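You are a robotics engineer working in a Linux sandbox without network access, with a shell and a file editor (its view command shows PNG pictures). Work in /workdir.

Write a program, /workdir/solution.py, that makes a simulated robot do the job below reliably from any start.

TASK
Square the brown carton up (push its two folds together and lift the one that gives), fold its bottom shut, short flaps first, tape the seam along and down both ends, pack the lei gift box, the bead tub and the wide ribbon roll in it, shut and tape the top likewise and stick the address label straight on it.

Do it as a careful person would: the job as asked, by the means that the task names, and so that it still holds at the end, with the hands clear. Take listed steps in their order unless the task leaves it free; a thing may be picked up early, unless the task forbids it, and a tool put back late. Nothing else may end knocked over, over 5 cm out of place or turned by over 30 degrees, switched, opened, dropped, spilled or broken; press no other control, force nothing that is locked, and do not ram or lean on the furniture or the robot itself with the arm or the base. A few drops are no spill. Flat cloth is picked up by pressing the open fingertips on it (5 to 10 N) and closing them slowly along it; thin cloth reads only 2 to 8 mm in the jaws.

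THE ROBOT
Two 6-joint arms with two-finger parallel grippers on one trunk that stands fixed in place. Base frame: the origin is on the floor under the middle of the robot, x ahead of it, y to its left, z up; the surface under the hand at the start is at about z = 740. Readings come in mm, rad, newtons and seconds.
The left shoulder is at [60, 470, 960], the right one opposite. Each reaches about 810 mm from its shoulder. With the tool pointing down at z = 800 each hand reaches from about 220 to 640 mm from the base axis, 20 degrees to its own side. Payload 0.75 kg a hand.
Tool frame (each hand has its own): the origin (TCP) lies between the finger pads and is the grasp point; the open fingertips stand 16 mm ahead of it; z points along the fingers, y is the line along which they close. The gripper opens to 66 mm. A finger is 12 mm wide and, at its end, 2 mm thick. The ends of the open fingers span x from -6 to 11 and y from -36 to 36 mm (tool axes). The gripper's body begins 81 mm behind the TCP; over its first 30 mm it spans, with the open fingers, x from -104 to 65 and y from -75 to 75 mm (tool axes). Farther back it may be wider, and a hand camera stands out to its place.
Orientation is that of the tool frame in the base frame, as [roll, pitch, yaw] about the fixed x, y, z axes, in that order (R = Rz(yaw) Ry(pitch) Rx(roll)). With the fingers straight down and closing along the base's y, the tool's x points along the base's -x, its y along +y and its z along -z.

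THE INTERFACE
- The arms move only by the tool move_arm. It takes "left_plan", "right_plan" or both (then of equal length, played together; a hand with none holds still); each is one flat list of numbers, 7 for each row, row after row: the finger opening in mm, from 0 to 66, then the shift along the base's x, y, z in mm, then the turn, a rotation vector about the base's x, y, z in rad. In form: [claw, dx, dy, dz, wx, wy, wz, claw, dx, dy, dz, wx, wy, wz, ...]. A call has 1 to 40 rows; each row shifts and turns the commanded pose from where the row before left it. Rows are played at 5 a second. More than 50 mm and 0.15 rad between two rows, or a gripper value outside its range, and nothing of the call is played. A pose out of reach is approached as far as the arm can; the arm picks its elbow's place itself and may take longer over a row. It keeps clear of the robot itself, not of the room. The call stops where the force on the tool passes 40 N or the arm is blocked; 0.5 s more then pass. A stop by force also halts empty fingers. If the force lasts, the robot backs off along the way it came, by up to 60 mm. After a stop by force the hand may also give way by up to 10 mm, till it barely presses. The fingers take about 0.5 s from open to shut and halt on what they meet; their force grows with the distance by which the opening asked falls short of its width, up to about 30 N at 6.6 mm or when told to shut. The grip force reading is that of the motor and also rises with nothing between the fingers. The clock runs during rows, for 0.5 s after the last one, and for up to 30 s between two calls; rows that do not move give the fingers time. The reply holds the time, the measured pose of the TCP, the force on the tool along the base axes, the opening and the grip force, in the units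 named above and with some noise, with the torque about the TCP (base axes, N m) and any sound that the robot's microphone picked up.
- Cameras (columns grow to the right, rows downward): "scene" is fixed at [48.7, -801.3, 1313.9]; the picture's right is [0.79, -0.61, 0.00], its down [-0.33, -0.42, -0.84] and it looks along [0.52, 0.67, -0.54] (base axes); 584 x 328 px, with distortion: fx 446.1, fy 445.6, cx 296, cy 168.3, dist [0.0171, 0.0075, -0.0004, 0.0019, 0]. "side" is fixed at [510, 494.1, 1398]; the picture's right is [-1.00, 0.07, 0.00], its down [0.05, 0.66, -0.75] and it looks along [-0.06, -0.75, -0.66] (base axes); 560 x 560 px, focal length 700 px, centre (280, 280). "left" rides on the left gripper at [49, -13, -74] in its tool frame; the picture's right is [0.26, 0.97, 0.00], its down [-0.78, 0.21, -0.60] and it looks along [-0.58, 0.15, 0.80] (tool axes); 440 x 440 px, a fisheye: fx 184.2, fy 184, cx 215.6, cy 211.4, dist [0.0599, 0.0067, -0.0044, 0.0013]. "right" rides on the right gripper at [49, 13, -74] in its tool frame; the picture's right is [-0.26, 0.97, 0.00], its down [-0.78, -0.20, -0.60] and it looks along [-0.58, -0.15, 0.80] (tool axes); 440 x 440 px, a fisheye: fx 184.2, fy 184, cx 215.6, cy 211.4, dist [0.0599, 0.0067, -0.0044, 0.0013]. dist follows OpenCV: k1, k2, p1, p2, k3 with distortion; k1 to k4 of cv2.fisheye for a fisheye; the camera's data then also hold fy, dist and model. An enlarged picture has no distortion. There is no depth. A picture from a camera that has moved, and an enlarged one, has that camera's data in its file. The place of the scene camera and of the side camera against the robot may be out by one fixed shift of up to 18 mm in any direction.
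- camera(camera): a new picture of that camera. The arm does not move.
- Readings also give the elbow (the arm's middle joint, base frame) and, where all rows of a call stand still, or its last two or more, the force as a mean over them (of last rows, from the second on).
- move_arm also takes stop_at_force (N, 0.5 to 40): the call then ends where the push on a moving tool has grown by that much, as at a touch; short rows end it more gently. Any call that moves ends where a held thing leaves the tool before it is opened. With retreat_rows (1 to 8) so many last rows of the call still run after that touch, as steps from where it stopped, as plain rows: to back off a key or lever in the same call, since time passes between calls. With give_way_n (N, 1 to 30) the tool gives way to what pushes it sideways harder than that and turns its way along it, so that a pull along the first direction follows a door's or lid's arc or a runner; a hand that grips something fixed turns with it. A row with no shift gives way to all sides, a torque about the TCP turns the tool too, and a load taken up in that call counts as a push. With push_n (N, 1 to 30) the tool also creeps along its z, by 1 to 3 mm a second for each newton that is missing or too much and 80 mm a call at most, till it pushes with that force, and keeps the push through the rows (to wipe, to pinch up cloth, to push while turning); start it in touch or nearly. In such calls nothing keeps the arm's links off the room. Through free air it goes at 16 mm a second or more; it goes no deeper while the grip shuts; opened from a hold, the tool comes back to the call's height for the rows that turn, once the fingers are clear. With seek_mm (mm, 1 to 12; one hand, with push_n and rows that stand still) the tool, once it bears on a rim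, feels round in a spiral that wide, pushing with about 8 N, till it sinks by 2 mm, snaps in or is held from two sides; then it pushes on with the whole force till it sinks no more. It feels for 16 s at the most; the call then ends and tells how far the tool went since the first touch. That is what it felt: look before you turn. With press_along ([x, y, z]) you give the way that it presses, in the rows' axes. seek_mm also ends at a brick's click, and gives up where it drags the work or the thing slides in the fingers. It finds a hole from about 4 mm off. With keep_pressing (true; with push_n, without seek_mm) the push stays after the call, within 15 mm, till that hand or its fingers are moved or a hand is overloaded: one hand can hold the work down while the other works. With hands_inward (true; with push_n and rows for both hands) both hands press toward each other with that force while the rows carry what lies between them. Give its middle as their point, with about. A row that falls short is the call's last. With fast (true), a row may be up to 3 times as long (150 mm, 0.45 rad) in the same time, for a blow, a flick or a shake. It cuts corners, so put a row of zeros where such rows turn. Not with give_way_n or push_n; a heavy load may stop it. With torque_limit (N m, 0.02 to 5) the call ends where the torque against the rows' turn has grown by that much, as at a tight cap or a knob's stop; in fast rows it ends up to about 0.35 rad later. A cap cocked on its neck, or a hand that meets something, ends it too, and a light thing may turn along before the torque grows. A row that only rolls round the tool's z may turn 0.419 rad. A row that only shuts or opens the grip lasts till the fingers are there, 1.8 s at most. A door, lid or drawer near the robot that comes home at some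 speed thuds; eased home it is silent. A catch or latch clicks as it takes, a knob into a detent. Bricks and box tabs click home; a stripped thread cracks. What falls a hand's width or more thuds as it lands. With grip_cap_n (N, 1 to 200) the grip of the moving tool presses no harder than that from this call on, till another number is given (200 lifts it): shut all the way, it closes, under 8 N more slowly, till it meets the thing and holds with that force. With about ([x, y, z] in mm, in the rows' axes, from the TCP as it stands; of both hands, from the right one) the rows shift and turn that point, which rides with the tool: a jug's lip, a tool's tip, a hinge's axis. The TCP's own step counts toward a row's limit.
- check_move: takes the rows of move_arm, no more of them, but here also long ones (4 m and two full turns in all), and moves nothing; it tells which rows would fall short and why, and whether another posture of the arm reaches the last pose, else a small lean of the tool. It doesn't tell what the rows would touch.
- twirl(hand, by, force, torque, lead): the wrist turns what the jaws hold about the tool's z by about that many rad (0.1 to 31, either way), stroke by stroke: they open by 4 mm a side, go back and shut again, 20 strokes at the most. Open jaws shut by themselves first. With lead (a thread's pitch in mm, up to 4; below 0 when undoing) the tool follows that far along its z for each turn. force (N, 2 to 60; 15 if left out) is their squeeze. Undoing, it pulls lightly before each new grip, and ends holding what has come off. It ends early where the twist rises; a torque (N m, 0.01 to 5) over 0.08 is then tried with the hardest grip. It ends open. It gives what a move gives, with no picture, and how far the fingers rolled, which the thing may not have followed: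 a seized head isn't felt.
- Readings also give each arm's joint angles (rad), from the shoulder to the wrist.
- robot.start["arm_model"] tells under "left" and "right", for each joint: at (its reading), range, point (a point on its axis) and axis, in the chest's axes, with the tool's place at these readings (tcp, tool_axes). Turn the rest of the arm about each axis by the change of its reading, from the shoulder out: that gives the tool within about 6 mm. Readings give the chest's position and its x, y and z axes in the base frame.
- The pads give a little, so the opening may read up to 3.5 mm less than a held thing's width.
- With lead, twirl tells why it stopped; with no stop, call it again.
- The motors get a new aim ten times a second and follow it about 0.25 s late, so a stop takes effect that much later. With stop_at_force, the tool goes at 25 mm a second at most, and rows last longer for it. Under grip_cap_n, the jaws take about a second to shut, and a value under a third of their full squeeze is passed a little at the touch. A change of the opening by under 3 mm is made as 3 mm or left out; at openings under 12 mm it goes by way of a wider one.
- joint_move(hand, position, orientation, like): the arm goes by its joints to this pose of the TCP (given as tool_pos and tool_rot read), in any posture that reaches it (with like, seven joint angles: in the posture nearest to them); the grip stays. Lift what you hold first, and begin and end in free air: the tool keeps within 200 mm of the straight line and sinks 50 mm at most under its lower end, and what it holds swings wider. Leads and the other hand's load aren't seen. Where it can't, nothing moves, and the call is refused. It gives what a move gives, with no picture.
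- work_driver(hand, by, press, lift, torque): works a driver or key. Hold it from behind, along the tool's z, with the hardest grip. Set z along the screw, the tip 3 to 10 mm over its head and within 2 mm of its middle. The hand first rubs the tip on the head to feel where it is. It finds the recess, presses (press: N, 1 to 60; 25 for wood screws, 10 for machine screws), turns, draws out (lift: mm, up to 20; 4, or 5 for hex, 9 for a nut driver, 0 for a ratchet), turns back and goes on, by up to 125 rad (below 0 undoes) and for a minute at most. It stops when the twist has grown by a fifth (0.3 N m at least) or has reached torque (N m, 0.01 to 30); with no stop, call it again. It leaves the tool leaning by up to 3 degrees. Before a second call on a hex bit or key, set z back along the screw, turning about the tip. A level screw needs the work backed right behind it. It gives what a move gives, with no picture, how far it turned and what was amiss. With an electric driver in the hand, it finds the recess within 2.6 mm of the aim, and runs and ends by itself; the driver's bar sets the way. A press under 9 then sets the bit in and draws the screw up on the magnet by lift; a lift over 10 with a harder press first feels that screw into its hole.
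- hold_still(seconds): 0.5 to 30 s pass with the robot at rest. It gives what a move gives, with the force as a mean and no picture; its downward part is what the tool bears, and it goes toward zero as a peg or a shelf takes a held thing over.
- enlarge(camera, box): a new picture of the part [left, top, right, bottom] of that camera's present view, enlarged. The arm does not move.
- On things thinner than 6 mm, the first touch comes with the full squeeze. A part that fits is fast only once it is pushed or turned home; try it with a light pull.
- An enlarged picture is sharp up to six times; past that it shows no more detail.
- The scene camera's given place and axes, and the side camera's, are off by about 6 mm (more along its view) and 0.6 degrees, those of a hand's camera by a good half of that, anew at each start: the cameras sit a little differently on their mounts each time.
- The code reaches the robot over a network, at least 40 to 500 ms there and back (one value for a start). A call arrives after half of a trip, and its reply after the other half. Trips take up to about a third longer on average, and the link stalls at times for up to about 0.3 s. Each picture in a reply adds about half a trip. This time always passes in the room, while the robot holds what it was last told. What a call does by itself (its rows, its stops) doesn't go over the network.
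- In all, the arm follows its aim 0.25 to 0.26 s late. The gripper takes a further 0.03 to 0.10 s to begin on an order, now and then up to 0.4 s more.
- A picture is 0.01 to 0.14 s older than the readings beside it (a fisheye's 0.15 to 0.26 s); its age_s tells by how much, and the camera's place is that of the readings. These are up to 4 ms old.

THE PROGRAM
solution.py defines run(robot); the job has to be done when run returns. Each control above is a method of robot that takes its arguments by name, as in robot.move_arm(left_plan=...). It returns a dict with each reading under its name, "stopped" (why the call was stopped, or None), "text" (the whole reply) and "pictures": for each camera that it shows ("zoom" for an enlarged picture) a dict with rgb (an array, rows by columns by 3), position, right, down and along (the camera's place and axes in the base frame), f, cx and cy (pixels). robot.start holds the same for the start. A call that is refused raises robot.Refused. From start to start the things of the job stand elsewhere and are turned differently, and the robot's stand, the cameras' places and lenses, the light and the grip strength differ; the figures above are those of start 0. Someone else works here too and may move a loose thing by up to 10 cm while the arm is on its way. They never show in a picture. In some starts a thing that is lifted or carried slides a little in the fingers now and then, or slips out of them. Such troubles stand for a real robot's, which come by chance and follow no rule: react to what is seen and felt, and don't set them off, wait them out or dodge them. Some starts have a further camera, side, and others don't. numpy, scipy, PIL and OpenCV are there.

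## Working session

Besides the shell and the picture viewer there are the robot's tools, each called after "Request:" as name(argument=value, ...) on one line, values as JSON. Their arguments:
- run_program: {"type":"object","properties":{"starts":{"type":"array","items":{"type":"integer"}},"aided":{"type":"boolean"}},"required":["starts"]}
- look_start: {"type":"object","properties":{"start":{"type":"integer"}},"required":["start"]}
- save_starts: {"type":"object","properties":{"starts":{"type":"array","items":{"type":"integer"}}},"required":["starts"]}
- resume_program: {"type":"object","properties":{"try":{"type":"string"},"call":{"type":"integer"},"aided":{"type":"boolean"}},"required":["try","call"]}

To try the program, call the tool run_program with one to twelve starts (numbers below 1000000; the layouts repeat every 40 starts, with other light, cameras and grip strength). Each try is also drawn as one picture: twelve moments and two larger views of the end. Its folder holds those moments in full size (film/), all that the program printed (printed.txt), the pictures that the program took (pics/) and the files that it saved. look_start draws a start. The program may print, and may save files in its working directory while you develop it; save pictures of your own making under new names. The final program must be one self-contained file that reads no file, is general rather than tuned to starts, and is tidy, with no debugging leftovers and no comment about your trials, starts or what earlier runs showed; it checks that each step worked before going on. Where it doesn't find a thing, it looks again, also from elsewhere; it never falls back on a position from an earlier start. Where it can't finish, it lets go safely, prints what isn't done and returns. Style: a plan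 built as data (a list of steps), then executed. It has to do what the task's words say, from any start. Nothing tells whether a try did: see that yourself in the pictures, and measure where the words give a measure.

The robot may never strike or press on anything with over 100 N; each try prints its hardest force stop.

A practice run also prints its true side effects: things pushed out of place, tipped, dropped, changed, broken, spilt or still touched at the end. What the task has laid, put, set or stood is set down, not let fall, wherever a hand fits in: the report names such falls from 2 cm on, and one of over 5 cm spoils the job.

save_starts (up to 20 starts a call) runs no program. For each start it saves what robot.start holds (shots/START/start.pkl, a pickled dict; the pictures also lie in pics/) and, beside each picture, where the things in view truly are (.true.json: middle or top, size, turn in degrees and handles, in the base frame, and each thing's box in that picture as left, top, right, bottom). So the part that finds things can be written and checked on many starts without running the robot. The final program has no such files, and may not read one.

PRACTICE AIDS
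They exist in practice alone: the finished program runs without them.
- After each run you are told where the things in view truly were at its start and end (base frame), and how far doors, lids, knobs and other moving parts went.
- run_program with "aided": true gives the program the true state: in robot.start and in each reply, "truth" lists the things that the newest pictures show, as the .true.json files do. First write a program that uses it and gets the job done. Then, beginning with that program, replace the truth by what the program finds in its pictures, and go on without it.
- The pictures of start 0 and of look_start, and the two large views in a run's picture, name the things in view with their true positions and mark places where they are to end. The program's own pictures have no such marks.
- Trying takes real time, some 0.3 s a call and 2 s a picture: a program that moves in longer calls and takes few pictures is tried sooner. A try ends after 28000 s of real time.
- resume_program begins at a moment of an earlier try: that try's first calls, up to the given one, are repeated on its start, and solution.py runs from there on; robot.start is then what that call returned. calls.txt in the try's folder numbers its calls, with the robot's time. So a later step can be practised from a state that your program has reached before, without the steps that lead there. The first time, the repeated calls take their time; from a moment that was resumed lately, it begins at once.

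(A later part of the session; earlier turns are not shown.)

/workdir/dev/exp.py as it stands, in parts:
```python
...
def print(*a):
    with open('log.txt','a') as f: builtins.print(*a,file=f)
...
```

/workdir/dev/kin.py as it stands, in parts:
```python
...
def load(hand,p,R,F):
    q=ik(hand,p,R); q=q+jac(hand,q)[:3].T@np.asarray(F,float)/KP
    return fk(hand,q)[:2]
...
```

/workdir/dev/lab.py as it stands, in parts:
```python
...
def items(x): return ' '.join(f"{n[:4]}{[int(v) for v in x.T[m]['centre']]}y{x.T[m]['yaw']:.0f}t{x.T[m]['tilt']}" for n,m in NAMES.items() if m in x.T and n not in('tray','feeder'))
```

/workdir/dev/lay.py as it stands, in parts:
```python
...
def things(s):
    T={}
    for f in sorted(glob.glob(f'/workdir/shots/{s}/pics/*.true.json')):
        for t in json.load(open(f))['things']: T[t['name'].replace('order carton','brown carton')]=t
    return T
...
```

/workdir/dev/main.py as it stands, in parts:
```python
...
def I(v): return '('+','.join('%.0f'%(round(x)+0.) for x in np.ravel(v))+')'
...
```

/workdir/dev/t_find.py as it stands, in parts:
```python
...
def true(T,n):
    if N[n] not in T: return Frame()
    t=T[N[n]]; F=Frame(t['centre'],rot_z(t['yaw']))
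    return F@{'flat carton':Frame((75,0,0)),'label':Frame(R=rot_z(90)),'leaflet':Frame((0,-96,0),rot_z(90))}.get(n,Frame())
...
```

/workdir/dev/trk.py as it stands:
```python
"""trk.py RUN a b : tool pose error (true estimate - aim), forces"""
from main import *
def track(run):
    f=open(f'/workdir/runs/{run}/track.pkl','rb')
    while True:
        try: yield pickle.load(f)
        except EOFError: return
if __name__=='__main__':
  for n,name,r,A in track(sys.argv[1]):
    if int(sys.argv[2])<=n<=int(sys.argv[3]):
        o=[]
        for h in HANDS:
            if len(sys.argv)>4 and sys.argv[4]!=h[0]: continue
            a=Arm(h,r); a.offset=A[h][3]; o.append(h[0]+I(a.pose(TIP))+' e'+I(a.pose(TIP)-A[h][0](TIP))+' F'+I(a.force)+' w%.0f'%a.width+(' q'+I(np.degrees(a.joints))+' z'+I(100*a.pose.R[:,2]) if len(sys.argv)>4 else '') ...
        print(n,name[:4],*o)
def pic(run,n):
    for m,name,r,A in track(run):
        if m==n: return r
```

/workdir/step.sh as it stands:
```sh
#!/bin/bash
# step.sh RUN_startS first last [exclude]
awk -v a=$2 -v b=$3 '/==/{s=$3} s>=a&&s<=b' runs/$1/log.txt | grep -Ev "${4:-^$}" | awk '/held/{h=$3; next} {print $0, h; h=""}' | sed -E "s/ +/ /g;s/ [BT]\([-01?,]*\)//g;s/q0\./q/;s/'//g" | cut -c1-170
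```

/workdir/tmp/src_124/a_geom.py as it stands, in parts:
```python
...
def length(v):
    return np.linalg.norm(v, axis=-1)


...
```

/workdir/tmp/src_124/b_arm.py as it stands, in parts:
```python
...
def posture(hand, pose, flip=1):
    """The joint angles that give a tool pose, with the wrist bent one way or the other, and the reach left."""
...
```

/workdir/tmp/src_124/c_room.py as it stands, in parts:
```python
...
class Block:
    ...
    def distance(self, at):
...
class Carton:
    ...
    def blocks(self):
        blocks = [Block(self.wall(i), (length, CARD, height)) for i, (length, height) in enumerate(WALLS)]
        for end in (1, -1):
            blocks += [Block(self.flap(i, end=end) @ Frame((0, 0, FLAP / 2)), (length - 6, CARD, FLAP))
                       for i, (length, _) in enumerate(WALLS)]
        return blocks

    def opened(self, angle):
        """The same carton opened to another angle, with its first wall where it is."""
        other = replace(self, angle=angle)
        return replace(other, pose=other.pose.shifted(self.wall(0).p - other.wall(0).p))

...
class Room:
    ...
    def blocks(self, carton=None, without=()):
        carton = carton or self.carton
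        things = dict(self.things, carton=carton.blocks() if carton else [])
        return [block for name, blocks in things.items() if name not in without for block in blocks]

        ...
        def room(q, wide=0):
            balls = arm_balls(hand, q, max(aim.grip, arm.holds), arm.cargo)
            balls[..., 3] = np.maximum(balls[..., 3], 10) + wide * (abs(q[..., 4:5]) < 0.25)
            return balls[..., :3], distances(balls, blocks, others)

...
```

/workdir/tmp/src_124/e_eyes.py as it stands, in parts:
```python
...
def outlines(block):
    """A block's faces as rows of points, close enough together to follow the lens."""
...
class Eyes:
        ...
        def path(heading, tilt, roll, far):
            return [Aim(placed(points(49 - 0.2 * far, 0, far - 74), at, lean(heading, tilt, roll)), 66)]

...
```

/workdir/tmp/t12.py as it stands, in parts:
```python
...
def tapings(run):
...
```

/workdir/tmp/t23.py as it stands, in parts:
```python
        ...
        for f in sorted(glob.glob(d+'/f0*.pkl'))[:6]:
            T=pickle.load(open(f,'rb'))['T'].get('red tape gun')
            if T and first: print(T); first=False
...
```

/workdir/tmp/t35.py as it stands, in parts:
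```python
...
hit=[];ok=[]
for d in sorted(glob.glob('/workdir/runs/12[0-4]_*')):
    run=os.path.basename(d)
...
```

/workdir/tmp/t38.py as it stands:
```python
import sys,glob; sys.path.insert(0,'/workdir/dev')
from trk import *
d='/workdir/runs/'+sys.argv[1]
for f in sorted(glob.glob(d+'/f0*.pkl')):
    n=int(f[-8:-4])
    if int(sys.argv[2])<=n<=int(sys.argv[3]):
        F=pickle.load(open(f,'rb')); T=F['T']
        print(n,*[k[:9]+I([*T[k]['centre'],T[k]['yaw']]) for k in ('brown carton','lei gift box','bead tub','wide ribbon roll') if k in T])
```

```bash
cd /workdir && cat > tmp/t39.py <<'E'
import sys,glob; sys.path.insert(0,'/workdir/dev')
from trk import *
ALL=pickle.load(open('/workdir/tmp/tapings.pkl','rb'))
for a in sys.argv[1:]:
    run,n,lo,hi=a.split(':')
    for t in ALL:
        if t['run']==run and t['n']==int(n):
            print(run,n,'h0',I(t['h0']),'F%.0f'%t['F'])
            for s in t['S'][int(lo):int(hi)]:
                P=s['P']; print('  ',s['n'],I(s['at']),'held',I(s['held']),'hand y%.0f roller y%.0f'%(s['h'],s['r']),'F',I(s['F']),'w%.1f'%s['w'],'tool y',I(100*P.R[:,1]),'pads',I(P(8,0,2)[1]))
E
python3 tmp/t39.py 124_start48:367:0:9 124_start56:292:0:9 124_start70:363:0:9 124_start70:312:0:9 124_start36:719:14:30 124_start56:769:15:30 124_start70:418:15:30 124_start53:645:14:30 124_start60:326:0:30
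```

```text
124_start48 367 h0 (136,32,138) F26
   376 (139,12) held (132,34,137) hand y5 roller y8 F (1,0,-3) w21.8 tool y (-53,1,85) pads (11)
   379 (125,12) held (135,32,138) hand y3 roller y3 F (10,2,-5) w21.8 tool y (-52,1,86) pads (8)
   382 (125,30) held (143,24,134) hand y5 roller y-3 F (8,1,-7) w22.3 tool y (-52,0,85) pads (12)
   385 (125,30) held (140,15,135) hand y9 roller y4 F (11,4,-6) w23.1 tool y (-53,-1,85) pads (16)
   388 (125,44) held (147,9,129) hand y6 roller y-8 F (7,1,-6) w23.3 tool y (-52,0,85) pads (14)
   391 (125,44) held (150,2,122) hand y8 roller y-13 F (11,5,-5) w23.9 tool y (-52,0,85) pads (16)
   394 (125,44) held (153,0,116) hand y4 roller y-23 F (11,5,-5) w24.4 tool y (-53,0,85) pads (12)
   397 (125,44) held (158,-4,110) hand y7 roller y-28 F (12,5,-5) w24.6 tool y (-52,0,85) pads (14)
124_start56 292 h0 (135,32,140) F27
   302 (139,12) held (137,33,142) hand y2 roller y2 F (1,0,-3) w21.8 tool y (-53,0,85) pads (7)
   305 (125,12) held (137,31,142) hand y8 roller y7 F (11,5,-5) w21.8 tool y (-52,0,86) pads (13)
   308 (125,30) held (142,23,138) hand y5 roller y-1 F (12,5,-6) w22.4 tool y (-52,-1,85) pads (11)
   311 (125,30) held (142,10,137) hand y6 roller y-1 F (11,4,-6) w23.4 tool y (-52,0,85) pads (11)
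   314 (125,30) held (144,6,134) hand y6 roller y-5 F (11,4,-6) w23.7 tool y (-53,-1,85) pads (11)
   317 (125,30) held (152,2,126) hand y5 roller y-17 F (11,4,-6) w24.0 tool y (-53,0,85) pads (10)
   320 (125,44) held (153,1,124) hand y4 roller y-20 F (6,1,-7) w24.0 tool y (-53,0,85) pads (9)
   323 (125,44) held (171,5,101) hand y10 roller y-43 F (6,5,-5) w23.0 tool y (-49,2,87) pads (20)
124_start70 363 h0 (143,34,132) F30
   373 (139,12) held (140,34,130) hand y9 roller y10 F (0,0,-3) w21.8 tool y (-56,0,83) pads (20)
   376 (125,12) held (140,29,133) hand y4 roller y7 F (11,3,-5) w21.8 tool y (-52,0,85) pads (16)
   379 (125,30) held (147,22,127) hand y8 roller y1 F (7,1,-7) w22.2 tool y (-52,0,85) pads (20)
   382 (125,44) held (151,16,122) hand y9 roller y-4 F (8,3,-6) w22.6 tool y (-53,-1,85) pads (22)
   385 (125,44) held (162,7,108) hand y9 roller y-22 F (12,6,-5) w23.1 tool y (-52,0,85) pads (23)
   388 (125,44) held (166,-1,98) hand y9 roller y-31 F (10,5,-6) w23.4 tool y (-52,0,85) pads (24)
124_start70 312 h0 (139,30,138) F31
   322 (139,12) held (138,33,133) hand y6 roller y3 F (-5,-3,-4) w21.8 tool y (-59,0,81) pads (14)
   325 (125,12) held (139,29,134) hand y8 roller y6 F (6,0,-2) w21.8 tool y (-52,0,85) pads (17)
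   328 (125,30) held (142,20,132) hand y5 roller y-1 F (7,1,-6) w22.1 tool y (-52,0,85) pads (14)
   331 (125,30) held (155,10,117) hand y9 roller y-17 F (7,2,-6) w22.7 tool y (-52,0,86) pads (20)
   334 (125,30) held (171,1,91) hand y8 roller y-47 F (11,5,-5) w23.2 tool y (-51,0,86) pads (20)
124_start36 719 h0 (131,33,139) F21
   778 (-133,68) held (133,34,136) hand y9 roller y6 F (5,-3,-4) w21.9 tool y (-44,0,-90) pads (12)
   781 (-133,40) held (134,34,136) hand y8 roller y4 F (6,-4,-3) w21.9 tool y (-35,0,-94) pads (13)
   792 (-125,40) held (135,67,118) hand y11 roller y-5 F (-5,0,-3) w25.1 tool y (-30,1,-95) pads (21)
   795 (-125,40) held (135,79,112) hand y24 roller y3 F (-6,1,-3) w26.2 tool y (-31,0,-95) pads (30)
   798 (-125,4) held (144,83,103) hand y9 roller y-23 F (-1,-3,-2) w27.0 tool y (-22,2,-98) pads (15)
   803 (-125,4) held (140,87,104) hand y7 roller y-22 F (-9,2,-1) w27.8 tool y (-22,2,-98) pads (11)
   806 (-125,4) held (146,85,97) hand y7 roller y-30 F (-8,2,0) w27.0 tool y (-22,2,-98) pads (11)
124_start56 769 h0 (133,33,139) F27
   831 (-133,40) held (139,33,138) hand y13 roller y8 F (5,-4,-3) w21.8 tool y (-21,0,-98) pads (18)
   841 (-125,40) held (142,47,126) hand y12 roller y-4 F (-11,3,-6) w22.7 tool y (-19,-1,-98) pads (19)
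   844 (-125,40) held (146,58,115) hand y25 roller y-0 F (-11,5,-7) w23.7 tool y (-16,-1,-99) pads (33)
   847 (-125,40) held (149,65,105) hand y35 roller y1 F (-9,3,-6) w24.6 tool y (-16,-1,-99) pads (42)
   850 (-125,4) held (155,67,93) hand y7 roller y-39 F (-9,4,-5) w25.0 tool y (-25,1,-97) pads (14)
   854 (-125,4) held (156,70,90) hand y9 roller y-39 F (-10,5,-6) w25.0 tool y (-26,2,-97) pads (15)
   858 (-125,4) held (161,72,77) hand y5 roller y-55 F (-10,5,-6) w25.0 tool y (-22,2,-97) pads (12)
124_start70 418 h0 (143,33,132) F31
   488 (-125,40) held (140,51,119) hand y3 roller y-4 F (-11,4,-5) w22.7 tool y (-17,0,-98) pads (10)
   491 (-125,40) held (141,53,117) hand y14 roller y5 F (-13,5,-6) w23.1 tool y (-17,0,-99) pads (22)
   494 (-125,4) held (144,58,114) hand y7 roller y-6 F (-10,3,-4) w23.3 tool y (-23,2,-97) pads (15)
   497 (-125,4) held (154,32,115) hand y11 roller y-9 F (-15,5,3) w21.8 tool y (-16,-2,-99) pads (12)
   500 (-125,4) held (161,50,97) hand y3 roller y-33 F (-8,5,-7) w22.9 tool y (-23,2,-97) pads (17)
   503 (-125,4) held (172,58,61) hand y5 roller y-64 F (-10,6,-5) w23.4 tool y (-23,2,-97) pads (16)
   506 (-131,4) held (173,60,54) hand y76 roller y0 F (5,-5,-4) w23.4 tool y (-27,-1,-96) pads (84)
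124_start53 645 h0 (138,33,139) F33
   710 (-125,40) held (136,38,130) hand y6 roller y2 F (-16,5,-8) w21.8 tool y (-16,-1,-99) pads (7)
   713 (-125,4) held (140,39,128) hand y7 roller y-1 F (-6,0,-2) w21.8 tool y (-23,1,-97) pads (11)
   716 (-125,4) held (143,41,125) hand y8 roller y-5 F (-8,1,-2) w21.8 tool y (-23,1,-97) pads (11)
   719 (-125,4) held (148,46,116) hand y7 roller y-16 F (-12,4,-6) w22.2 tool y (-22,0,-98) pads (11)
   723 (-125,4) held (151,52,108) hand y9 roller y-22 F (-15,7,-7) w22.6 tool y (-20,-1,-98) pads (12)
   726 (-131,4) held (151,50,110) hand y37 roller y8 F (4,-4,-3) w22.6 tool y (-24,0,-97) pads (41)
   729 (-131,4) held (152,51,111) hand y37 roller y8 F (5,-4,-3) w22.6 tool y (-24,0,-97) pads (41)
124_start60 326 h0 (130,35,141) F32
   335 (139,12) held (129,35,142) hand y6 roller y7 F (0,0,-3) w21.8 tool y (-53,-1,85) pads (11)
   338 (125,12) held (130,35,142) hand y6 roller y7 F (9,3,-5) w21.8 tool y (-52,0,85) pads (11)
   341 (125,30) held (131,29,143) hand y4 roller y4 F (10,2,-7) w21.9 tool y (-52,-1,85) pads (10)
   344 (125,44) held (131,29,143) hand y5 roller y5 F (7,0,-7) w21.9 tool y (-52,-1,85) pads (10)
   347 (126,72) held (131,29,143) hand y11 roller y11 F (3,2,-5) w21.9 tool y (-63,1,77) pads (15)
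   350 (93,72) held (130,29,143) hand y8 roller y9 F (4,4,-3) w21.9 tool y (-86,0,51) pads (13)
   353 (93,64) held (131,34,144) hand y3 roller y4 F (3,4,1) w21.8 tool y (-94,-2,33) pads (10)
   356 (60,64) held (131,35,142) hand y7 roller y6 F (2,4,3) w21.8 tool y (-100,0,9) pads (13)
   359 (30,64) held (130,34,143) hand y8 roller y10 F (2,2,5) w21.8 tool y (-100,0,1) pads (13)
   371 (-20,64) held (130,34,143) hand y6 roller y8 F (1,2,4) w21.8 tool y (-100,1,-8) pads (10)
   374 (-65,64) held (131,35,142) hand y7 roller y7 F (2,-2,4) w21.8 tool y (-99,0,-17) pads (11)
   377 (-103,64) held (131,34,141) hand y8 roller y7 F (2,-2,5) w21.8 tool y (-98,0,-21) pads (11)
   380 (-133,68) held (132,34,141) hand y5 roller y3 F (4,-3,-5) w21.8 tool y (-44,0,-90) pads (6)
   383 (-133,40) held (130,32,142) hand y6 roller y7 F (5,-3,-3) w21.8 tool y (-18,0,-98) pads (9)
   393 (-125,40) held (131,37,141) hand y4 roller y3 F (-13,4,-5) w21.9 tool y (-17,0,-99) pads (8)
   396 (-125,4) held (132,38,138) hand y7 roller y4 F (-6,-1,-2) w22.0 tool y (-23,1,-97) pads (11)
   399 (-131,4) held (133,39,136) hand y11 roller y6 F (-1,1,-7) w22.0 tool y (-24,-1,-97) pads (15)
```

```bash
cd /workdir && grep -h "short \|ended early" runs/12[2-4]_*/log.txt | grep -o "would meet[^;]*\|out of[^;]*\|blocked\|passed its limit\|joint[^;]*" | sort | uniq -c; grep "tight transfer_plan" runs/12[2-4]_*/log.txt | sed 's/runs.12//;s/_start/ /;s/.log.txt//;s/ *tight transfer_plan//' | awk '{k=$1" "$2; print}' | awk -F'[(,)]' '{print $0}' | tr '\n' ';' | cut -c1-5000; echo; ./step.sh 124_start60 8 9 | head -50
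```

```text
      4 blocked
     12 passed its limit
      2 would meet the other ar
     21 would meet the other arm
     60 would meet the robot's body
2 14:566 right (90,12,20,0) 1 (136,14,25,1);2 14:585 right (90,12,20,0) 1 (136,14,25,1);2 14:643 right (75,-20,0,180) 1 (35,59,-2,10);2 14:661 right (75,-20,0,180) 1 (35,59,-2,10);2 16:481 right (90,12,20,0) 1 (47,14,10,1);2 16:497 right (90,12,20,0) 1 (47,14,10,1);2 16:519 right (60,8,0,0) 1 (62,27,13,0);2 16:519 left (0,30,0,0) 1 (139,0,23,6);2 16:536 right (60,8,0,0) 1 (62,27,13,0);2 16:558 right (180,-12,0,0) 1 (48,43,11,-4);2 16:574 right (180,-12,0,0) 1 (48,43,11,-4);2 17:526 right (90,12,20,0) 1 (136,12,26,1);2 17:554 right (90,12,20,0) 1 (136,12,26,1);2 17:594 right (0,-12,0,0) 1 (60,47,15,-3);2 17:609 right (0,-12,0,0) 1 (60,47,15,-3);2 18:509 right (90,12,20,0) 1 (67,11,14,1);2 18:526 right (90,12,20,0) 1 (67,11,14,1);2 18:560 left (15,30,0,0) 1 (168,-4,27,4);2 18:603 right (165,-24,0,0) 1 (53,45,10,-4);2 18:603 right (165,-24,0,0) 1 (53,45,10,-4);2 18:650 right (150,-24,0,0) 1 (39,54,7,-5);2 18:650 right (150,-24,0,0) 1 (39,54,7,-5);2 18:685 right (150,-12,0,0) 1 (61,47,14,-1);2 18:685 left (0,30,0,0) 1 (168,-4,28,10);2 18:703 right (150,-12,0,0) 1 (61,47,14,-1);2 19:521 right (90,12,20,0) 1 (136,14,26,-3);2 19:539 right (90,12,20,0) 1 (136,14,26,-3);2 19:576 right (120,-12,0,0) 1 (58,49,13,0);2 19:593 right (120,-12,0,0) 1 (58,49,13,0);2 21:484 right (90,12,20,0) 1 (101,8,21,0);2 21:484 left (-26,20,0,0) 1 (109,5,21,0);2 21:500 right (90,12,20,0) 1 (101,8,21,0);2 21:522 right (60,16,0,0) 1 (5,10,-1,9);2 21:522 right (60,16,0,0) 1 (5,10,-1,9);2 21:544 right (195,-24,0,180) 1 (-1,51,-5,13);2 21:544 right (195,-24,0,180) 1 (-1,51,-5,13);2 22:1107 right (90,12,20,0) 1 (152,15,28,0);2 22:1125 right (90,12,20,0)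 1 (152,15,28,0);2 22:1183 right (75,-20,0,180) 1 (35,59,-4,9);2 22:1200 right (75,-20,0,180) 1 (35,59,-4,9);2 23:524 right (0,8,10,0) 1 (72,17,16,-3);2 23:524 left (-90,0,0,0) 1 (30,37,7,-3);2 23:541 right (0,8,10,0) 1 (72,17,16,-3);2 23:584 right (135,-16,0,0) 1 (63,52,15,-3);2 23:603 right (135,-16,0,0) 1 (63,52,15,-3);2 24:486 right (135,8,10,0) 1 (61,13,13,-4);2 24:486 left (72,10,0,180) 1 (92,30,3,0);2 24:505 right (135,8,10,0) 1 (61,13,13,-4);2 24:543 right (134,12,20,0) 1 (61,9,13,1);2 24:543 right (134,12,20,0) 1 (61,9,13,1);2 26:492 right (90,12,20,0) 1 (67,12,15,1);2 26:511 right (90,12,20,0) 1 (67,12,15,1);2 26:536 right (87,12,20,0) 1 (29,12,7,1);2 26:536 right (87,12,20,0) 1 (29,12,7,1);2 26:570 left (15,30,0,0) 1 (168,-4,28,10);2 26:618 right (135,-12,0,0) 1 (50,47,12,-1);2 26:618 right (180,-12,0,0) 1 (57,42,14,-1);2 26:618 left (270,20,0,0) 1 (142,12,27,-5);2 26:636 right (180,-12,0,0) 1 (57,42,14,-1);2 28:514 right (90,12,20,0) 1 (152,14,29,0);2 28:532 right (90,12,20,0) 1 (152,14,29,0);2 28:568 right (60,16,0,0) 1 (-4,9,-5,7);2 28:568 right (60,16,0,0) 1 (-4,9,-5,7);2 28:611 right (60,16,0,0) 1 (-2,9,-4,7);2 28:611 right (60,16,0,0) 1 (-2,9,-4,7);2 28:633 right (300,-16,0,0) 1 (21,47,5,-8);2 28:633 right (300,-16,0,0) 1 (21,47,5,-8);2 29:489 right (90,12,20,0) 1 (18,10,4,-2);2 29:506 right (90,12,20,0) 1 (18,10,4,-2);2 29:539 right (165,-4,0,0) 1 (59,42,14,1);2 29:580 right (135,-12,0,0) 1 (50,47,12,-1);2 29:580 left (0,30,0,0) 1 (168,-4,29,16);2 29:597 right (135,-12,0,0) 1 (50,47,12,-1);3 10:577 right (60,8,20,0) 1 (80,18,17,-7);3 10:592 right (60,8,20,0) 1 (80,18,17,-7);3 10:627 left (15,20,0,0) 1 (142,11,26,-5);3 10:667 right (135,-12,0,0) 1 (56,47,13,-1);3 10:667 left (0,30,0,0) 1 (176,-4,29,7);3 10:681 right (135,-12,0,0) 1 (56,47,13,-1);3 15:504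 right (90,12,20,0) 1 (97,12,20,2);3 15:520 right (90,12,20,0) 1 (97,12,20,2);3 15:574 right (165,-12,0,0) 1 (56,45,13,1);3 15:592 right (165,-12,0,0) 1 (56,45,13,1);3 20:1023 right (60,12,20,0) 1 (95,10,20,1);3 20:1040 right (60,12,20,0) 1 (95,10,20,1);3 20:1063 left (0,10,0,180) 1 (111,15,-3,13);3 20:1113 right (120,-16,0,0) 1 (38,50,9,-5);3 20:1113 left (15,10,0,180) 1 (110,15,-3,13);3 20:1132 right (120,-16,0,0) 1 (38,50,9,-5);3 25:489 right (15,8,20,0) 1 (62,14,14,-5);3 25:489 left (-77,10,0,180) 1 (5,24,-1,2);3 25:542 right (135,-16,0,0) 1 (63,47,15,0);3 25:542 left (0,20,0,0) 1 (115,14,23,2);3 25:561 right (135,-16,0,0) 1 (63,47,15,0);3 27:491 right (90,12,20,0) 1 (75,11,17,1);3 27:507 right (90,12,20,0) 1 (75,11,17,1);3 27:532 right (91,12,20,0) 1 (36,11,9,1);3 27:532 right (91,12,20,0) 1 (36,11,9,1);3 27:554 left (30,20,0,0) 1 (152,10,28,1);3 27:591 right (135,-12,0,0) 1 (56,46,14,-2);3 27:591 left (0,30,0,0) 1 (176,-4,30,7);3 27:605 right (135,-12,0,0) 1 (56,46,14,-2);3 30:659 right (15,12,20,0) 1 (73,12,16,2);3 30:659 right (15,12,16,0) 1 (65,11,14,-3);3 30:659 right (150,12,20,0) 1 (70,12,15,2);3 30:677 right (150,12,20,0) 1 (70,12,15,2);3 30:738 right (105,-12,0,0) 1 (55,46,13,1);3 30:755 right (105,-12,0,0) 1 (55,46,13,1);3 31:503 right (90,12,20,0) 1 (84,10,18,2);3 31:522 right (90,12,20,0) 1 (84,10,18,2);3 31:542 left (255,30,0,0) 1 (149,-1,25,9);3 31:594 right (150,-12,0,0) 1 (44,43,11,-1);3 31:612 right (150,-12,0,0) 1 (44,43,11,-1);3 32:489 right (135,4,0,0) 1 (59,20,14,-6);3 32:489 left (76,20,0,180) 1 (72,15

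415 == 8 turn the carton over t952 18:07 
415 spot bring (340,-125,-70,1) s0.6 5s 
420 appr (331,-164,-41) a87 (90,90,90,90) q95 err(4,-1,0,2) a(88) B(90,92,90,91) 
427 plac (339,-126,-69) a87 (90,90,90,90) q94 err(5,0,0,0) a(88) B(90,92,90,91) 
427 spot bring (339,-126,-69,0) s0.1 0s 
427 spot carry (340,-100,-80) s1.2 3s 
432 appr (340,-124,-70) a87 (90,90,90,90) q97 err(6,2,0,-1) a(88) B(90,92,90,91) T(2,0,?,0) 
435 see err(77,-6,102,12) a(88) B(90,92,90,91) 
440 plac (342,-99,-81) a90 (90,90,90,90) q95 err(7,-4,0,0) a(88) B(90,92,90,91) 
440 spot bring (342,-99,-81,0) s1.0 0s 
440 spot carry (340,-100,-80) s1.0 2s 
451 appr (342,-96,-81) a90 (90,90,90,90) q97 err(7,-1,0,0) a(88) B(90,92,90,91) 
453 short {left: "row 17 (row 17: the arm would meet the robots body; short by 3.0 mm and 0.035 rad)"} 
454 short {left: "row 1 (row 1: the arm would meet the robots body; short by 11.0 mm and 0.14 rad)"} 
454 TROUBLE a move ended early: {left: "row 1 (row 1: the arm would meet the robots body; short by 11.0 mm and 0.14 rad)"} [turn_over:512, carry:490, move:212, play:229] 
469 plac (313,-111,-77) a90 (90,90,90,90) q92 err(-93,-24,-50,1) a(88) B(?,91,90,90) 
469 <gen (362,-70,-172) a90 (90,90,90,90) q82 err(-44,17,-50,86) a(88) B(?,91,90,90) 
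469 <gen (313,-111,-77) a90 (90,90,90,90) q92 err(-93,-24,-50,1) a(88) B(?,91,90,90) 
469 <gen (367,-138,6) a90 (90,90,90,90) q82 err(-39,-51,-50,84) a(88) B(?,91,90,90) 
469 plac (313,-111,-77) a90 (90,90,90,90) q92 err(-93,-24,-50,1) a(88) B(?,91,90,90) 
469 spot bring (340,-100,-80,1) s1.5 2s 
474 appr (310,-112,-80) a90 (90,90,90,90) q94 err(-96,-25,-50,-2) a(88) B(?,91,90,90) 
481 plac (329,-104,-84) a90 (90,90,90,90) q92 err(-95,-14,-50,1) a(88) B(?,91,90,90) T(-2,-1,0,-2) 
481 <gen (379,-72,-171) a90 (90,90,90,90) q85 err(-45,18,-50,-86) a(88) B(?,91,90,90) T(-2,-1,0,-2) 
481 <gen (330,-103,-84) a90 (90,90,90,90) q92 err(-94,-13,-50,1) a(88) B(?,91,90,90) T(-2,-1,0,-2) 
481 <gen (391,-143,9) a90 (90,90,90,90) q85 err(-33,-53,-50,-86) a(88) B(?,91,90,90) T(-2,-1,0,-2) 
481 plac (330,-103,-84) a90 (90,90,90,90) q92 err(-94,-13,-50,1) a(88) B(?,91,90,90) T(-2,-1,0,-2) 
481 spot bring (330,-103,-84,0) s0.9 0s 
481 spot carry (340,-100,-80) s0.9 1s 
492 appr (329,-102,-85) a90 (90,90,90,90) q91 err(-95,-12,-50,0) a(88) B(?,91,90,90) T(-2,-1,0,-2) 
494 short {left: "row 17 (row 17: the arm would meet the robots body; short by 3.0 mm and 0.035 rad)"} 
495 short {left: "row 1 (row 1: the arm would meet the robots body; short by 10.0 mm and 0.14 rad)"} 
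495 TROUBLE a move ended early: {left: "row 1 (row 1: the arm would meet the robots body; short by 10.0 mm and 0.14 rad)"} [turn_over:512, carry:490, move:212, play:229] 
511 plac (285,-119,-77) a90 (90,90,90,90) q96 err(-67,-20,0,1) a(88) B(90,90,90,90) T(1,2,0,1) 
511 spot bring (340,-175,-90,1) s1.5 2s 
516 appr (281,-115,-80) a90 (90,90,90,90) q96 err(-71,-16,0,-2) a(88) B(90,90,90,90) T(1,2,0,1) 
523 plac (345,-172,-89) a90 (90,90,90,90) q94 err(-66,-4,0,0) a(88) B(90,90,90,90) T(1,2,2,1) 
523 spot bring (345,-172,-89,0) s1.2 0s 
523 spot carry (340,-175,-90) s1.2 1s 
534 appr (347,-170,-90) a90 (90,90,90,90) q96 err(-64,-2,0,-1) a(88) B(90,90,?,90) T(1,2,2,1) 
537 see err(85,2,7,0) a(88) B(90,90,?,90) T(1,2,2,3) 
548 plac (346,-174,-88) a90 (0,0,7,8) q96 err(9,-3,-74,1) a(88) B(90,90,90,90) T(?,2,1,2) 
548 == 9 bend the long flaps out of the way t1212 18:13 
548 spot bring (340,-200,-38,1) s0.4 3s 
554 appr (347,-169,-90) a90 (0,0,7,8) q96 err(10,4,-74,-1) a(88) B(90,90,90,90) T(?,2,1,2) 
555 STOP stopped in row 5 (right hand): the force on the tool passed its limit at 46 N (the readings are from after the 
556 TROUBLE a move ended early: stopped in row 5 (right hand): the force on the tool passed its limit at 46 N (the readings are from after the stop); the commanded pose i
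567 plac (363,-174,-88) a90 (2,-4,6,2) q96 err(7,-5,-74,1) a(88) B(90,90,90,90) T(?,2,-2,2) 
567 spot bring (340,-210,-38,1) s0.4 3s 
572 appr (364,-164,-89) a90 (2,-4,6,2) q96 err(8,7,-74,0) a(88) B(90,90,90,90) T(?,2,-2,2) 
```

```bash
cd /workdir && cat > tmp/t40.py <<'E'
import sys,glob; sys.path.insert(0,'/workdir/dev')
from trk import *
k,j,c=pickle.load(open('/workdir/runs/124_start39/ck_211.pkl','rb'))
for n in (159,188):
    F=pickle.load(open(f'/workdir/runs/124_start39/f{n:04d}.pkl','rb')); c=F['carton']
    for a in (60,80,90,100,110,130):
        cc=c.opened(a); edges=np.concatenate([outlines(b)[2] for b in cc.blocks()])
        print(n,a,{nm:round(min(b.distance(edges).min() for b in bl)) for nm,bl in j.room.things.items() if bl and nm not in('table',)})
for n,name,r,A in track('124_start39'):
    if n in(160,161,162,163,166,167,168):
        a=Arm('left',r); a.offset=A['left'][3]
        print(n,np.degrees(a.joints).round(1),'cmd',np.degrees(posture('left',A['left'][4],1)[0]).round(1),'aim',np.degrees(posture('left',A['left'][0],1)[0]-a.offset).round(1),[r[k] for k in r if 'reach' in k])
E
python3 tmp/t40.py; grep -h "short " runs/124_start39/log.txt
```

```text
159 60 {'robot': 108, 'carton': -2, 'gun': 220, 'label': 55, 'gift box': 110, 'bead tub': 90, 'ribbon roll': 171, 'leaflet': 6, 'tray': 61, 'others': 422}
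159 80 {'robot': 117, 'carton': -4, 'gun': 267, 'label': 55, 'gift box': 109, 'bead tub': 88, 'ribbon roll': 169, 'leaflet': 6, 'tray': 60, 'others': 460}
159 90 {'robot': 119, 'carton': -4, 'gun': 280, 'label': 55, 'gift box': 109, 'bead tub': 88, 'ribbon roll': 169, 'leaflet': 6, 'tray': 59, 'others': 471}
159 100 {'robot': 119, 'carton': -3, 'gun': 281, 'label': 44, 'gift box': 102, 'bead tub': 79, 'ribbon roll': 159, 'leaflet': 6, 'tray': 57, 'others': 472}
159 110 {'robot': 119, 'carton': -3, 'gun': 281, 'label': 32, 'gift box': 94, 'bead tub': 66, 'ribbon roll': 144, 'leaflet': 6, 'tray': 53, 'others': 472}
159 130 {'robot': 119, 'carton': -3, 'gun': 283, 'label': 10, 'gift box': 75, 'bead tub': 37, 'ribbon roll': 103, 'leaflet': 6, 'tray': 39, 'others': 473}
188 60 {'robot': 134, 'carton': -2, 'gun': 259, 'label': 2, 'gift box': 100, 'bead tub': 48, 'ribbon roll': 118, 'leaflet': -19, 'tray': 3, 'others': 446}
188 80 {'robot': 146, 'carton': -4, 'gun': 308, 'label': 2, 'gift box': 100, 'bead tub': 47, 'ribbon roll': 117, 'leaflet': -19, 'tray': 2, 'others': 484}
188 90 {'robot': 150, 'carton': -4, 'gun': 322, 'label': 1, 'gift box': 100, 'bead tub': 46, 'ribbon roll': 116, 'leaflet': -19, 'tray': 1, 'others': 495}
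188 100 {'robot': 150, 'carton': -3, 'gun': 323, 'label': -3, 'gift box': 100, 'bead tub': 41, 'ribbon roll': 109, 'leaflet': -19, 'tray': 1, 'others': 496}
188 110 {'robot': 150, 'carton': -3, 'gun': 323, 'label': -11, 'gift box': 100, 'bead tub': 37, 'ribbon roll': 98, 'leaflet': -19, 'tray': 0, 'others': 496}
188 130 {'robot': 150, 'carton': -3, 'gun': 325, 'label': -25, 'gift box': 100, 'bead tub': 32, 'ribbon roll': 72, 'leaflet': -19, 'tray': 0, 'others': 497}
160 [-77.   51.8  64.3  58.2  28.8 -55.7] cmd [-77.1  51.5  63.7  58.3  28.8 -55.9] aim [-77.1  51.6  64.4  57.8  29.1 -55.7] []
161 [-77.   51.9  64.3  57.2  28.9 -55.1] cmd [-77.2  50.5  63.9  57.4  29.4 -55.6] aim [-77.1  51.6  64.4  57.8  29.1 -55.7] []
162 [-77.1  51.8  64.6  58.2  29.4 -56.4] cmd [-77.3  49.5  64.3  58.4  29.8 -56.3] aim [-77.1  51.6  64.4  57.8  29.1 -55.7] []
163 [-77.1  51.8  64.7  58.3  29.4 -56.4] cmd [-77.3  49.5  64.3  58.4  29.8 -56.3] aim [-77.1  51.6  64.4  57.8  29.1 -55.7] []
166 [-74.3  65.2  54.   60.8  25.  -57.4] cmd [-73.7  64.8  53.2  61.5  25.1 -58.2] aim [-73.6  65.4  53.7  61.4  24.9 -58. ] []
167 [-74.4  65.6  53.8  61.7  25.1 -58.5] cmd [-73.7  67.   54.6  61.4  25.3 -59.1] aim [-73.6  65.9  53.4  61.9  24.8 -58.5] []
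168 [-74.4  65.7  53.8  61.9  25.2 -58.7] cmd [-73.7  67.   54.6  61.4  25.3 -59.1] aim [-73.6  65.9  53.4  61.9  24.8 -58.5] []
```

```bash
cd /workdir && for x in 122_start26:500:540 123_start27:495:535 123_start32:495:535 123_start33:630:670; do IFS=: read r a b <<< "$x"; echo $r; python3 tmp/t38.py $r $a $b | cut -c1-140 | awk '{print $1,$3,$6}' | tr '\n' ';'; echo; done; python3 tmp/t38.py 122_start18 570 606 | awk '{print $1,$NF}' | tr '\n' ';'; echo; grep -B3 -A6 "gun was not" runs/122_start14/log.txt | cut -c1-120; grep "other ar" runs/12[2-4]_*/log.txt | sed 's/runs.//;s/.log.txt//;s/the arm would meet the//' | cut -c1-150
```

```text
122_start26
515 car(408,-132,792,-46) (347,41,759,-92);525 car(408,-132,792,-46) (347,41,759,-92);536 car(408,-132,792,-46) (347,41,759,-92);540 car(408,-132,792,-46) (347,41,759,-92);
123_start27
495 car(388,-137,792,-45) (323,218,763,171);511 car(388,-137,792,-45) (248,76,759,-89);521 car(388,-137,792,-45) (248,76,759,-89);532 car(388,-137,792,-45) (248,76,759,-89);
123_start32
512 car(385,-140,792,-43) (315,0,759,135);522 car(385,-140,792,-43) (315,0,759,135);533 car(385,-140,792,-43) (315,0,759,135);
123_start33
639 car(389,-177,792,-41) (405,-58,759,-151);643 car(389,-177,792,-41) (405,-58,759,-151);653 car(389,-177,792,-41) (405,-58,759,-151);664 car(389,-177,792,-41) (405,-58,759,-151);668 car(389,-177,792,-41) (405,-58,759,-151);
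582 ribb(363,4,760,28);592 ribb(363,4,760,28);603 ribb(363,4,760,28);
800   gun (476,-708) (6) q0.93 err(0,1,0,0,0)
800   gun (510,-676) (-153)(4,9,0) q0.62 err(34,33,4,21,0)
800   gun (465,-696) (25)(4,-9,0) q0.64 err(-11,13,20,19,0)
800 TROUBLE the gun was not where it had been ['tape:895', 'take_gun:794', 'grip_gun:739', 'confirm:308'] 
810   gun (477,-709) (6) q0.96 err(1,0,0,0,0)
815    width 21.6
821   gun (457,-679) (0) q0.94 err(0,0,0,0,0)
825   plac (371,-184,-52) a90 (56,92,56,91) q0.96 err(4,-3,0,0) a(89) B(90,?,90,90) T(52,92,53,92)
825    spot bring (371,-184,-52,0) s2.3 1s
825    tight taping_plan right (0) 1 (24,19,1,7)
122_start22:505    short {'left': 'row 6 (row 6:  other arm; short by 6.0 mm and 0.017 rad)', 'right': 'row 6 (row 6: the arm would meet the other arm
122_start22:506    short {'left': 'row 1 (row 1:  other arm; short by 6.0 mm and 0.017 rad)', 'right': 'row 1 (row 1: the arm would meet the other arm
122_start22:1412    short {'right': 'row 6 (row 6:  other arm; short by 9.0 mm and 0.0 rad)'}
123_start30:392    short {'left': 'row 6 (row 6:  other arm; short by 5.0 mm and 0.017 rad)'}
123_start30:393    short {'left': 'row 1 (row 1:  other arm; short by 6.0 mm and 0.017 rad)'}
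123_start30:396    short {'left': 'row 6 (row 6:  other arm; short by 7.0 mm and 0.017 rad)', 'right': 'row 6 (row 6: the arm would meet the other arm
123_start30:397    short {'left': 'row 1 (row 1:  other arm; short by 7.0 mm and 0.017 rad)', 'right': 'row 1 (row 1: the arm would meet the other arm
124_start36:799    short {'right': 'row 8 (row 8:  other arm; short by 11.0 mm and 0.017 rad)'}
124_start36:800    short {'left': 'row 2 (row 2:  other arm; short by 7.0 mm and 0.017 rad)'}
124_start36:807    short {'right': 'row 7 (row 7:  other arm; short by 7.0 mm and 0.0 rad)'}
124_start36:808    short {'right': 'row 1 (row 1:  other arm; short by 15.0 mm and 0.017 rad)'}
124_start36:809    short {'left': 'row 1 (row 1:  other arm; short by 4.0 mm and 0.0 rad)'}
124_start36:810 STOP stopped in row 1 (left hand): the arm was blocked (arm near the other arm); the commanded pose is now the meas
124_start36:810 TROUBLE a move ended early: stopped in row 1 (left hand): the arm was blocked (arm near the other arm); the commanded pose is now the 
124_start52:961    short {'right': 'row 7 (row 7:  other arm; short by 10.0 mm and 0.035 rad)'}
124_start53:720    short {'left': 'row 8 (row 8:  other arm; short by 4.0 mm and 0.017 rad)'}
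124_start56:851    short {'right': 'row 10 (row 10:  other arm; short by 5.0 mm and 0.0 rad)'}
124_start56:855    short {'left': 'row 10 (row 10:  other arm; short by 7.0 mm and 0.017 rad)', 'right': 'row 10 (row 10: the arm would meet the other
124_start56:859    short {'left': 'row 10 (row 10:  other arm; short by 7.0 mm and 0.017 rad)', 'right': 'row 10 (row 10: the arm would meet the other
```

```bash
cd /workdir && ls shots | tr '\n' ' '; ls shots/14 shots/14/pics | head -20; cat > tmp/t41.py <<'E'
import sys,glob,json; sys.path.insert(0,'/workdir/dev')
from trk import *
N=('brown carton','red tape gun','lei gift box','bead tub','wide ribbon roll')
for d in sorted(glob.glob('/workdir/runs/12[0-4]_*')):
    s=int(d.split('start')[1]); T0={}
    for f in glob.glob(f'/workdir/shots/{s}/**/*.true.json',recursive=True):
        J=json.load(open(f)); J=J if isinstance(J,list) else next(v for v in J.values() if isinstance(v,list))
        T0.update({t['name']:t for t in J})
    if not T0: continue
    first={}
    for f in sorted(glob.glob(d+'/f0*.pkl'))[:12]:
        for k,t in pickle.load(open(f,'rb'))['T'].items():
            if k in N and k not in first: first[k]=(t,f[-8:-4])
    print(os.path.basename(d),[(k[:6],n,I(np.subtract(t['centre'],T0[k]['centre'])),round(t['yaw']-T0[k]['yaw'])) for k,(t,n) in first.items() if k in T0 and length(np.subtract(t['centre'],T0[k]['centre']))>4])
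E
python3 tmp/t41.py | grep -v "\[\]"; grep -B6 "carton is not where" runs/115_start11/log.txt runs/119_start3/log.txt | cut -c1-170 | tail -22
```

```text
0 1 10 11 12 13 14 15 16 17 18 19 2 20 21 22 23 24 25 26 27 28 29 3 30 31 32 33 34 35 36 37 38 39 4 5 6 7 8 9 shots/14:
pics
start.pkl

shots/14/pics:
000_left.json
000_left.png
000_left.true.json
000_right.json
000_right.png
000_right.true.json
000_scene.json
000_scene.png
000_scene.true.json
000_side.json
000_side.png
000_side.true.json
runs/115_start11/log.txt-262   plac (393,-197,-61) a86 (84,92,55,72) q0.93 err(-3,1,0,-1) a(88) B(2,91,53,90) T(8,?,-1,0)
runs/115_start11/log.txt-262   plac (406,-207,-8) a113 (94,104,48,28) q0.84 err(98,-51,0,52) a(88) B(2,91,53,90) T(8,?,-1,0)
runs/115_start11/log.txt-262 == 6 tape the bottom t576 04:14
runs/115_start11/log.txt-262    spot bring (390,-220,-59,1) s2.8 9s
runs/115_start11/log.txt-268   appr (376,-260,-41) a53 (85,24,11,91) q0.88 err(-71,-1,-30,31) a(92) B(69,91,53,90) T(10,0,3,?)
runs/115_start11/log.txt:268 TROUBLE the carton is not where it was ['tape:804', 'ready:254', 'bring:247', 'slide:222', 'approach:135'] 
--
runs/119_start3/log.txt-340    held (129,32,140) q0.91 err(-1,-1,5)(-4,-2,5)
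runs/119_start3/log.txt-340    roll (60,64) (-15,3,10) (1,2,-2) (-7,0,-3)
runs/119_start3/log.txt-343    held (129,27,140) q0.90 err(-4,-1,5)(-6,-3,6)
runs/119_start3/log.txt-343    roll (30,64) (-30,2,11) (-9,4,-2) (-7,0,-8)
runs/119_start3/log.txt-344    see err(-12,-20,0,9) a(89) B(52,112,40,92) T(?,?,3,0)
runs/119_start3/log.txt-350   appr (402,-151,-75) a87 (90,90,90,90) q0.94 err(-4,5,0,2) a(92) B(54,108,35,92) T(3,?,?,0)
runs/119_start3/log.txt:350 TROUBLE the carton is not where it was ['tape:800', 'approach:140'] 
--
runs/119_start3/log.txt-363   plac (436,-156,-75) a87 (90,90,90,90) q0.91 err(1,3,0,0) a(87) B(37,92,35,92) T(?,0,0,0)
runs/119_start3/log.txt-363   plac (435,-155,-75) a87 (90,90,90,90) q0.91 err(0,4,0,0) a(87) B(37,92,35,92) T(?,0,0,0)
runs/119_start3/log.txt-363   plac (460,-128,11) a87 (90,90,90,90) q0.80 err(110,-29,0,86) a(87) B(37,92,35,92) T(?,0,0,0)
runs/119_start3/log.txt-363    spot bring (390,-190,-56,1) s6.7 19s
runs/119_start3/log.txt-363    tight slide_plan right (48,-92,-65,180) 1 (142,66,18,-2)
runs/119_start3/log.txt-370   appr (459,-182,-64) a87 (90,90,90,90) q0.95 err(-1,6,0,-2) a(87) B(46,92,35,92) T(1,0,0,?)
runs/119_start3/log.txt:370 TROUBLE the carton is not where it was ['tape:796', 'ready:267', 'bring:260', 'slide:235', 'approach:140'] 
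```

```bash
cd /workdir && for r in 123_start33 123_start32 122_start26; do grep -B7 "was not where" runs/$r/log.txt | grep -v "tight\|see err" | cut -c1-110; echo; done; grep -c "" /dev/null; grep -h "q0\.[0-3][0-9] " runs/124_*/log.txt | grep -v "plac\|gen\|appr" | cut -c1-90
```

```text
639    spot bring (336,-231,-42,0) s1.4 0s
640    near to right ['pack', 'transfer'] {'carton': (16, 29)}
643   gift box (405,-55) (-150) q0.95 err(0,3,0,1,0)
644    near from right ['pack', 'transfer'] {'carton': (16, 29)}
653   gift box (401,-54) (-151) q0.60 err(-4,4,4,0,0)
653 TROUBLE the gift box was not where it had been ['pack:722', 'transfer:669', 'confirm:311'] 

512   gift box (255,-4) (39) q0.59 err(-60,-4,0,-6,0)
522   gift box (313,-10) (-70) q0.65 err(-2,-10,4,-25,0)
522   gift box (309,-13) (105)(0,10,0) q0.66 err(-6,-13,8,-30,0)
522   gift box (309,-13) (114)(0,10,0) q0.66 err(-6,-13,8,-21,0)
522   gift box (309,-13) (-75)(0,10,0) q0.66 err(-6,-13,8,-30,0)
522 TROUBLE the gift box was not where it had been ['pack:722', 'transfer:669', 'confirm:311'] 

515   gift box (352,38) (-94) q0.83 err(5,-3,0,-2,0)
525   gift box (351,35) (-93) q0.79 err(4,-6,4,-1,0)
525   gift box (347,37) (87)(0,10,0) q0.78 err(0,-4,8,-1,0)
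525   gift box (346,35) (-93)(0,10,0) q0.78 err(-1,-6,8,-1,0)
525   gift box (347,37) (-93)(0,10,0) q0.78 err(0,-4,8,-1,0)
525 TROUBLE the gift box was not where it had been ['pack:722', 'transfer:669', 'confirm:308'] 

0
570   ribbon roll (336,0) (-60) q0.00 err(12,3,0,0,0)
599   ribbon roll (338,4) (-60) q0.37 err(6,2,0,0,0)
614   ribbon roll (316,-40) (-60) q0.00 err(-26,1,0,0,0)
317    held (51,8,190) q0.00 err(138,-26,131)(201,-68,256)
607   ribbon roll (392,0) (-60) q0.00 err(36,3,0,0,0)
627   gift box (464,-40) (-45) q0.00 err(149,-3,0,1,0)
678   ribbon roll (392,-48) (-60) q0.00 err(40,-9,0,0,0)
```

```bash
cd /workdir && for d in runs/12[2-4]_*; do awk -v r=$(basename $d) '/==/{s=$3} /short .*robot.s body/{c[s" "substr($3,3,1)]++} END{for(k in c) print r,"step",k,c[k]}' $d/log.txt; done; cat dry.sh; sed -n 1,80p dev/dry.py
```

```text
122_start21 step 14 l 22
123_start20 step 14 l 2
123_start8 step 2 l 7
124_start48 step 2 l 16
124_start53 step 2 l 2
124_start60 step 8 l 4
#!/bin/bash
python3 dev/dry.py "$@" | sed 's/pin -*0.0 -2.0 5 5.0 3.0; //;s/bend [^;]*; //g;s/roll [^;]*; //g;s/spot bring ([^)]*,0) [^;]*; //g' | if [ -z "$TIGHT" ]; then sed 's/tight [^;]*; //g'; else cat; fi | cut -c1-2500
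"""the plan on a kinematic stand-in with surveyed layouts"""
from main import *
import glob,multiprocessing as mp
class Mock:
    class Refused(Exception): pass
    def __init__(s,r): s.start=s.r=dict(r,stopped=None); s.r.pop('pictures',0)
    def move_arm(s,**k):
        for h,a in G.job.arms.arm.items():
            if h+'_plan' not in k and k.get('hand')!=h: continue
            q=a.q-a.offset; P=chain(h,q)[0]; s.r[h+'_tool_pos']=P.p; s.r[h+'_tool_rot']=Rotation.from_matrix(P.R).as_euler('xyz'); s.r[h+'_joint angles']=np.insert(q*JOINT_SIGNS[h],2,0); s.r[h+'_width']=max(a.aim.grip,a.holds)
        s.r['time']+=0.8+max(len(k.get(h+'_plan',[])) for h in HANDS)/35
        return dict(s.r)
    joint_move=move_arm
    def hold_still(s,seconds): s.r['time']+=seconds; return dict(s.r)
def layout(s):
    f=f'/workdir/tmp/lay{s}.pkl'
    if not os.path.exists(f):
        from data import load
        Vs,arms,T=load(f'/workdir/runs/109_start{s}'); b_arm.HOOK[0]=lambda *a:0; j=Job(Mock(Vs[-1].r))
        for h in HANDS: j.arms[h].offset,j.arms[h].camera_error=arms[h].offset,arms[h].camera_error; j.arms[h].rebase()
        assert j.eyes.find_all(Vs); j.gun_home=j.eyes.poses['gun']; j.arms.robot=None; pickle.dump((j,Vs[-1].r),open(f,'wb')); b_arm.HOOK[0]=hook
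    return pickle.load(open(f,'rb'))
Eyes.snap=lambda s,*h:[]
Eyes.see_carton=lambda s,v,*a,**k:(s.room.carton,1)
Eyes.sees_tape=lambda s:not(s.look_at(s.room.carton.pose(-50,0,0),320,['left'])+s.look_at(s.room.carton.pose(200,0,0),220,['right'],0,s.room.carton.pose.yaw+150)+(log('cam',I(s.room.carton.pose.inverse()(s.arms['right'].pose(49,13,-74))),I(s.room.chosen)) or []))
Eyes.sees_label=lambda s,g:not s.look_at(g.p,240,['right'])
_loc=Eyes.locate; Eyes.locate=lambda s,v,*a:_loc(s,v,*a) if v else True
Eyes.confirm=lambda s,n,h:s.poses[n]
Eyes.gun_in_hand=lambda s,o:o
Eyes.feeder_light=lambda s:0.5+0.5*(s.arms['left'].aim.grip>0)
_sq=Arms.squeeze
def sq(s,h,f=200):
    _sq(s,h,f); L=sys._getframe(1).f_locals; return L['item'].size[1] if 'item' in L else 3 if sys._getframe(1).f_code.co_name=='pinch' else HANDLE_WIDTH
Arms.squeeze=sq
_pin=Job.pin_plan
def pin(s,c):
    p,*r=_pin(s,c); return (lambda a,u,f=0,down=0:p(a,u+3*(down==4),f,down),*r)
Job.pin_plan=pin
_order=Arm.order
def order(s,aim):
    q=s.q; o=_order(s,aim); bad=(s.motors<JOINT_RANGE[:,0])|(s.motors>JOINT_RANGE[:,1])
    if (abs(q-s.q).max()>0.5 or bad.any()) and G.__dict__.get('w')!=G.rb.n and sys._getframe(1).f_code.co_name!='swing': G.w=G.rb.n; log('   BAD',s.hand,I(np.degrees(q)),I(np.degrees(s.q)),[f'{f.name}:{f.lineno}' for f in traceback.extract_stack()[-4:-2]])
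    return o
Arm.order=order
def one(s):
    d=f'/tmp/dry{s}'; os.makedirs(d,exist_ok=True); os.chdir(d); open('log.txt','w'); G.job=None; j,r=layout(s); G.rb=None; j.eyes.put('leaflet',j.eyes.poses['leaflet'])
    g_plan.print=lambda *a:0
    go(Mock(r),job=j,first=1,until=int(os.environ.get('UNTIL',99)),patience=0)
    return f'#### {s}\n'+''.join(l.split(' ',1)[-1].strip()+'; ' if '==' not in l else '['+l.split()[2]+'] ' for l in open('log.txt'))
if __name__=='__main__':
    for o in mp.Pool(2).imap(one,sys.argv[1:]): print(o)
```

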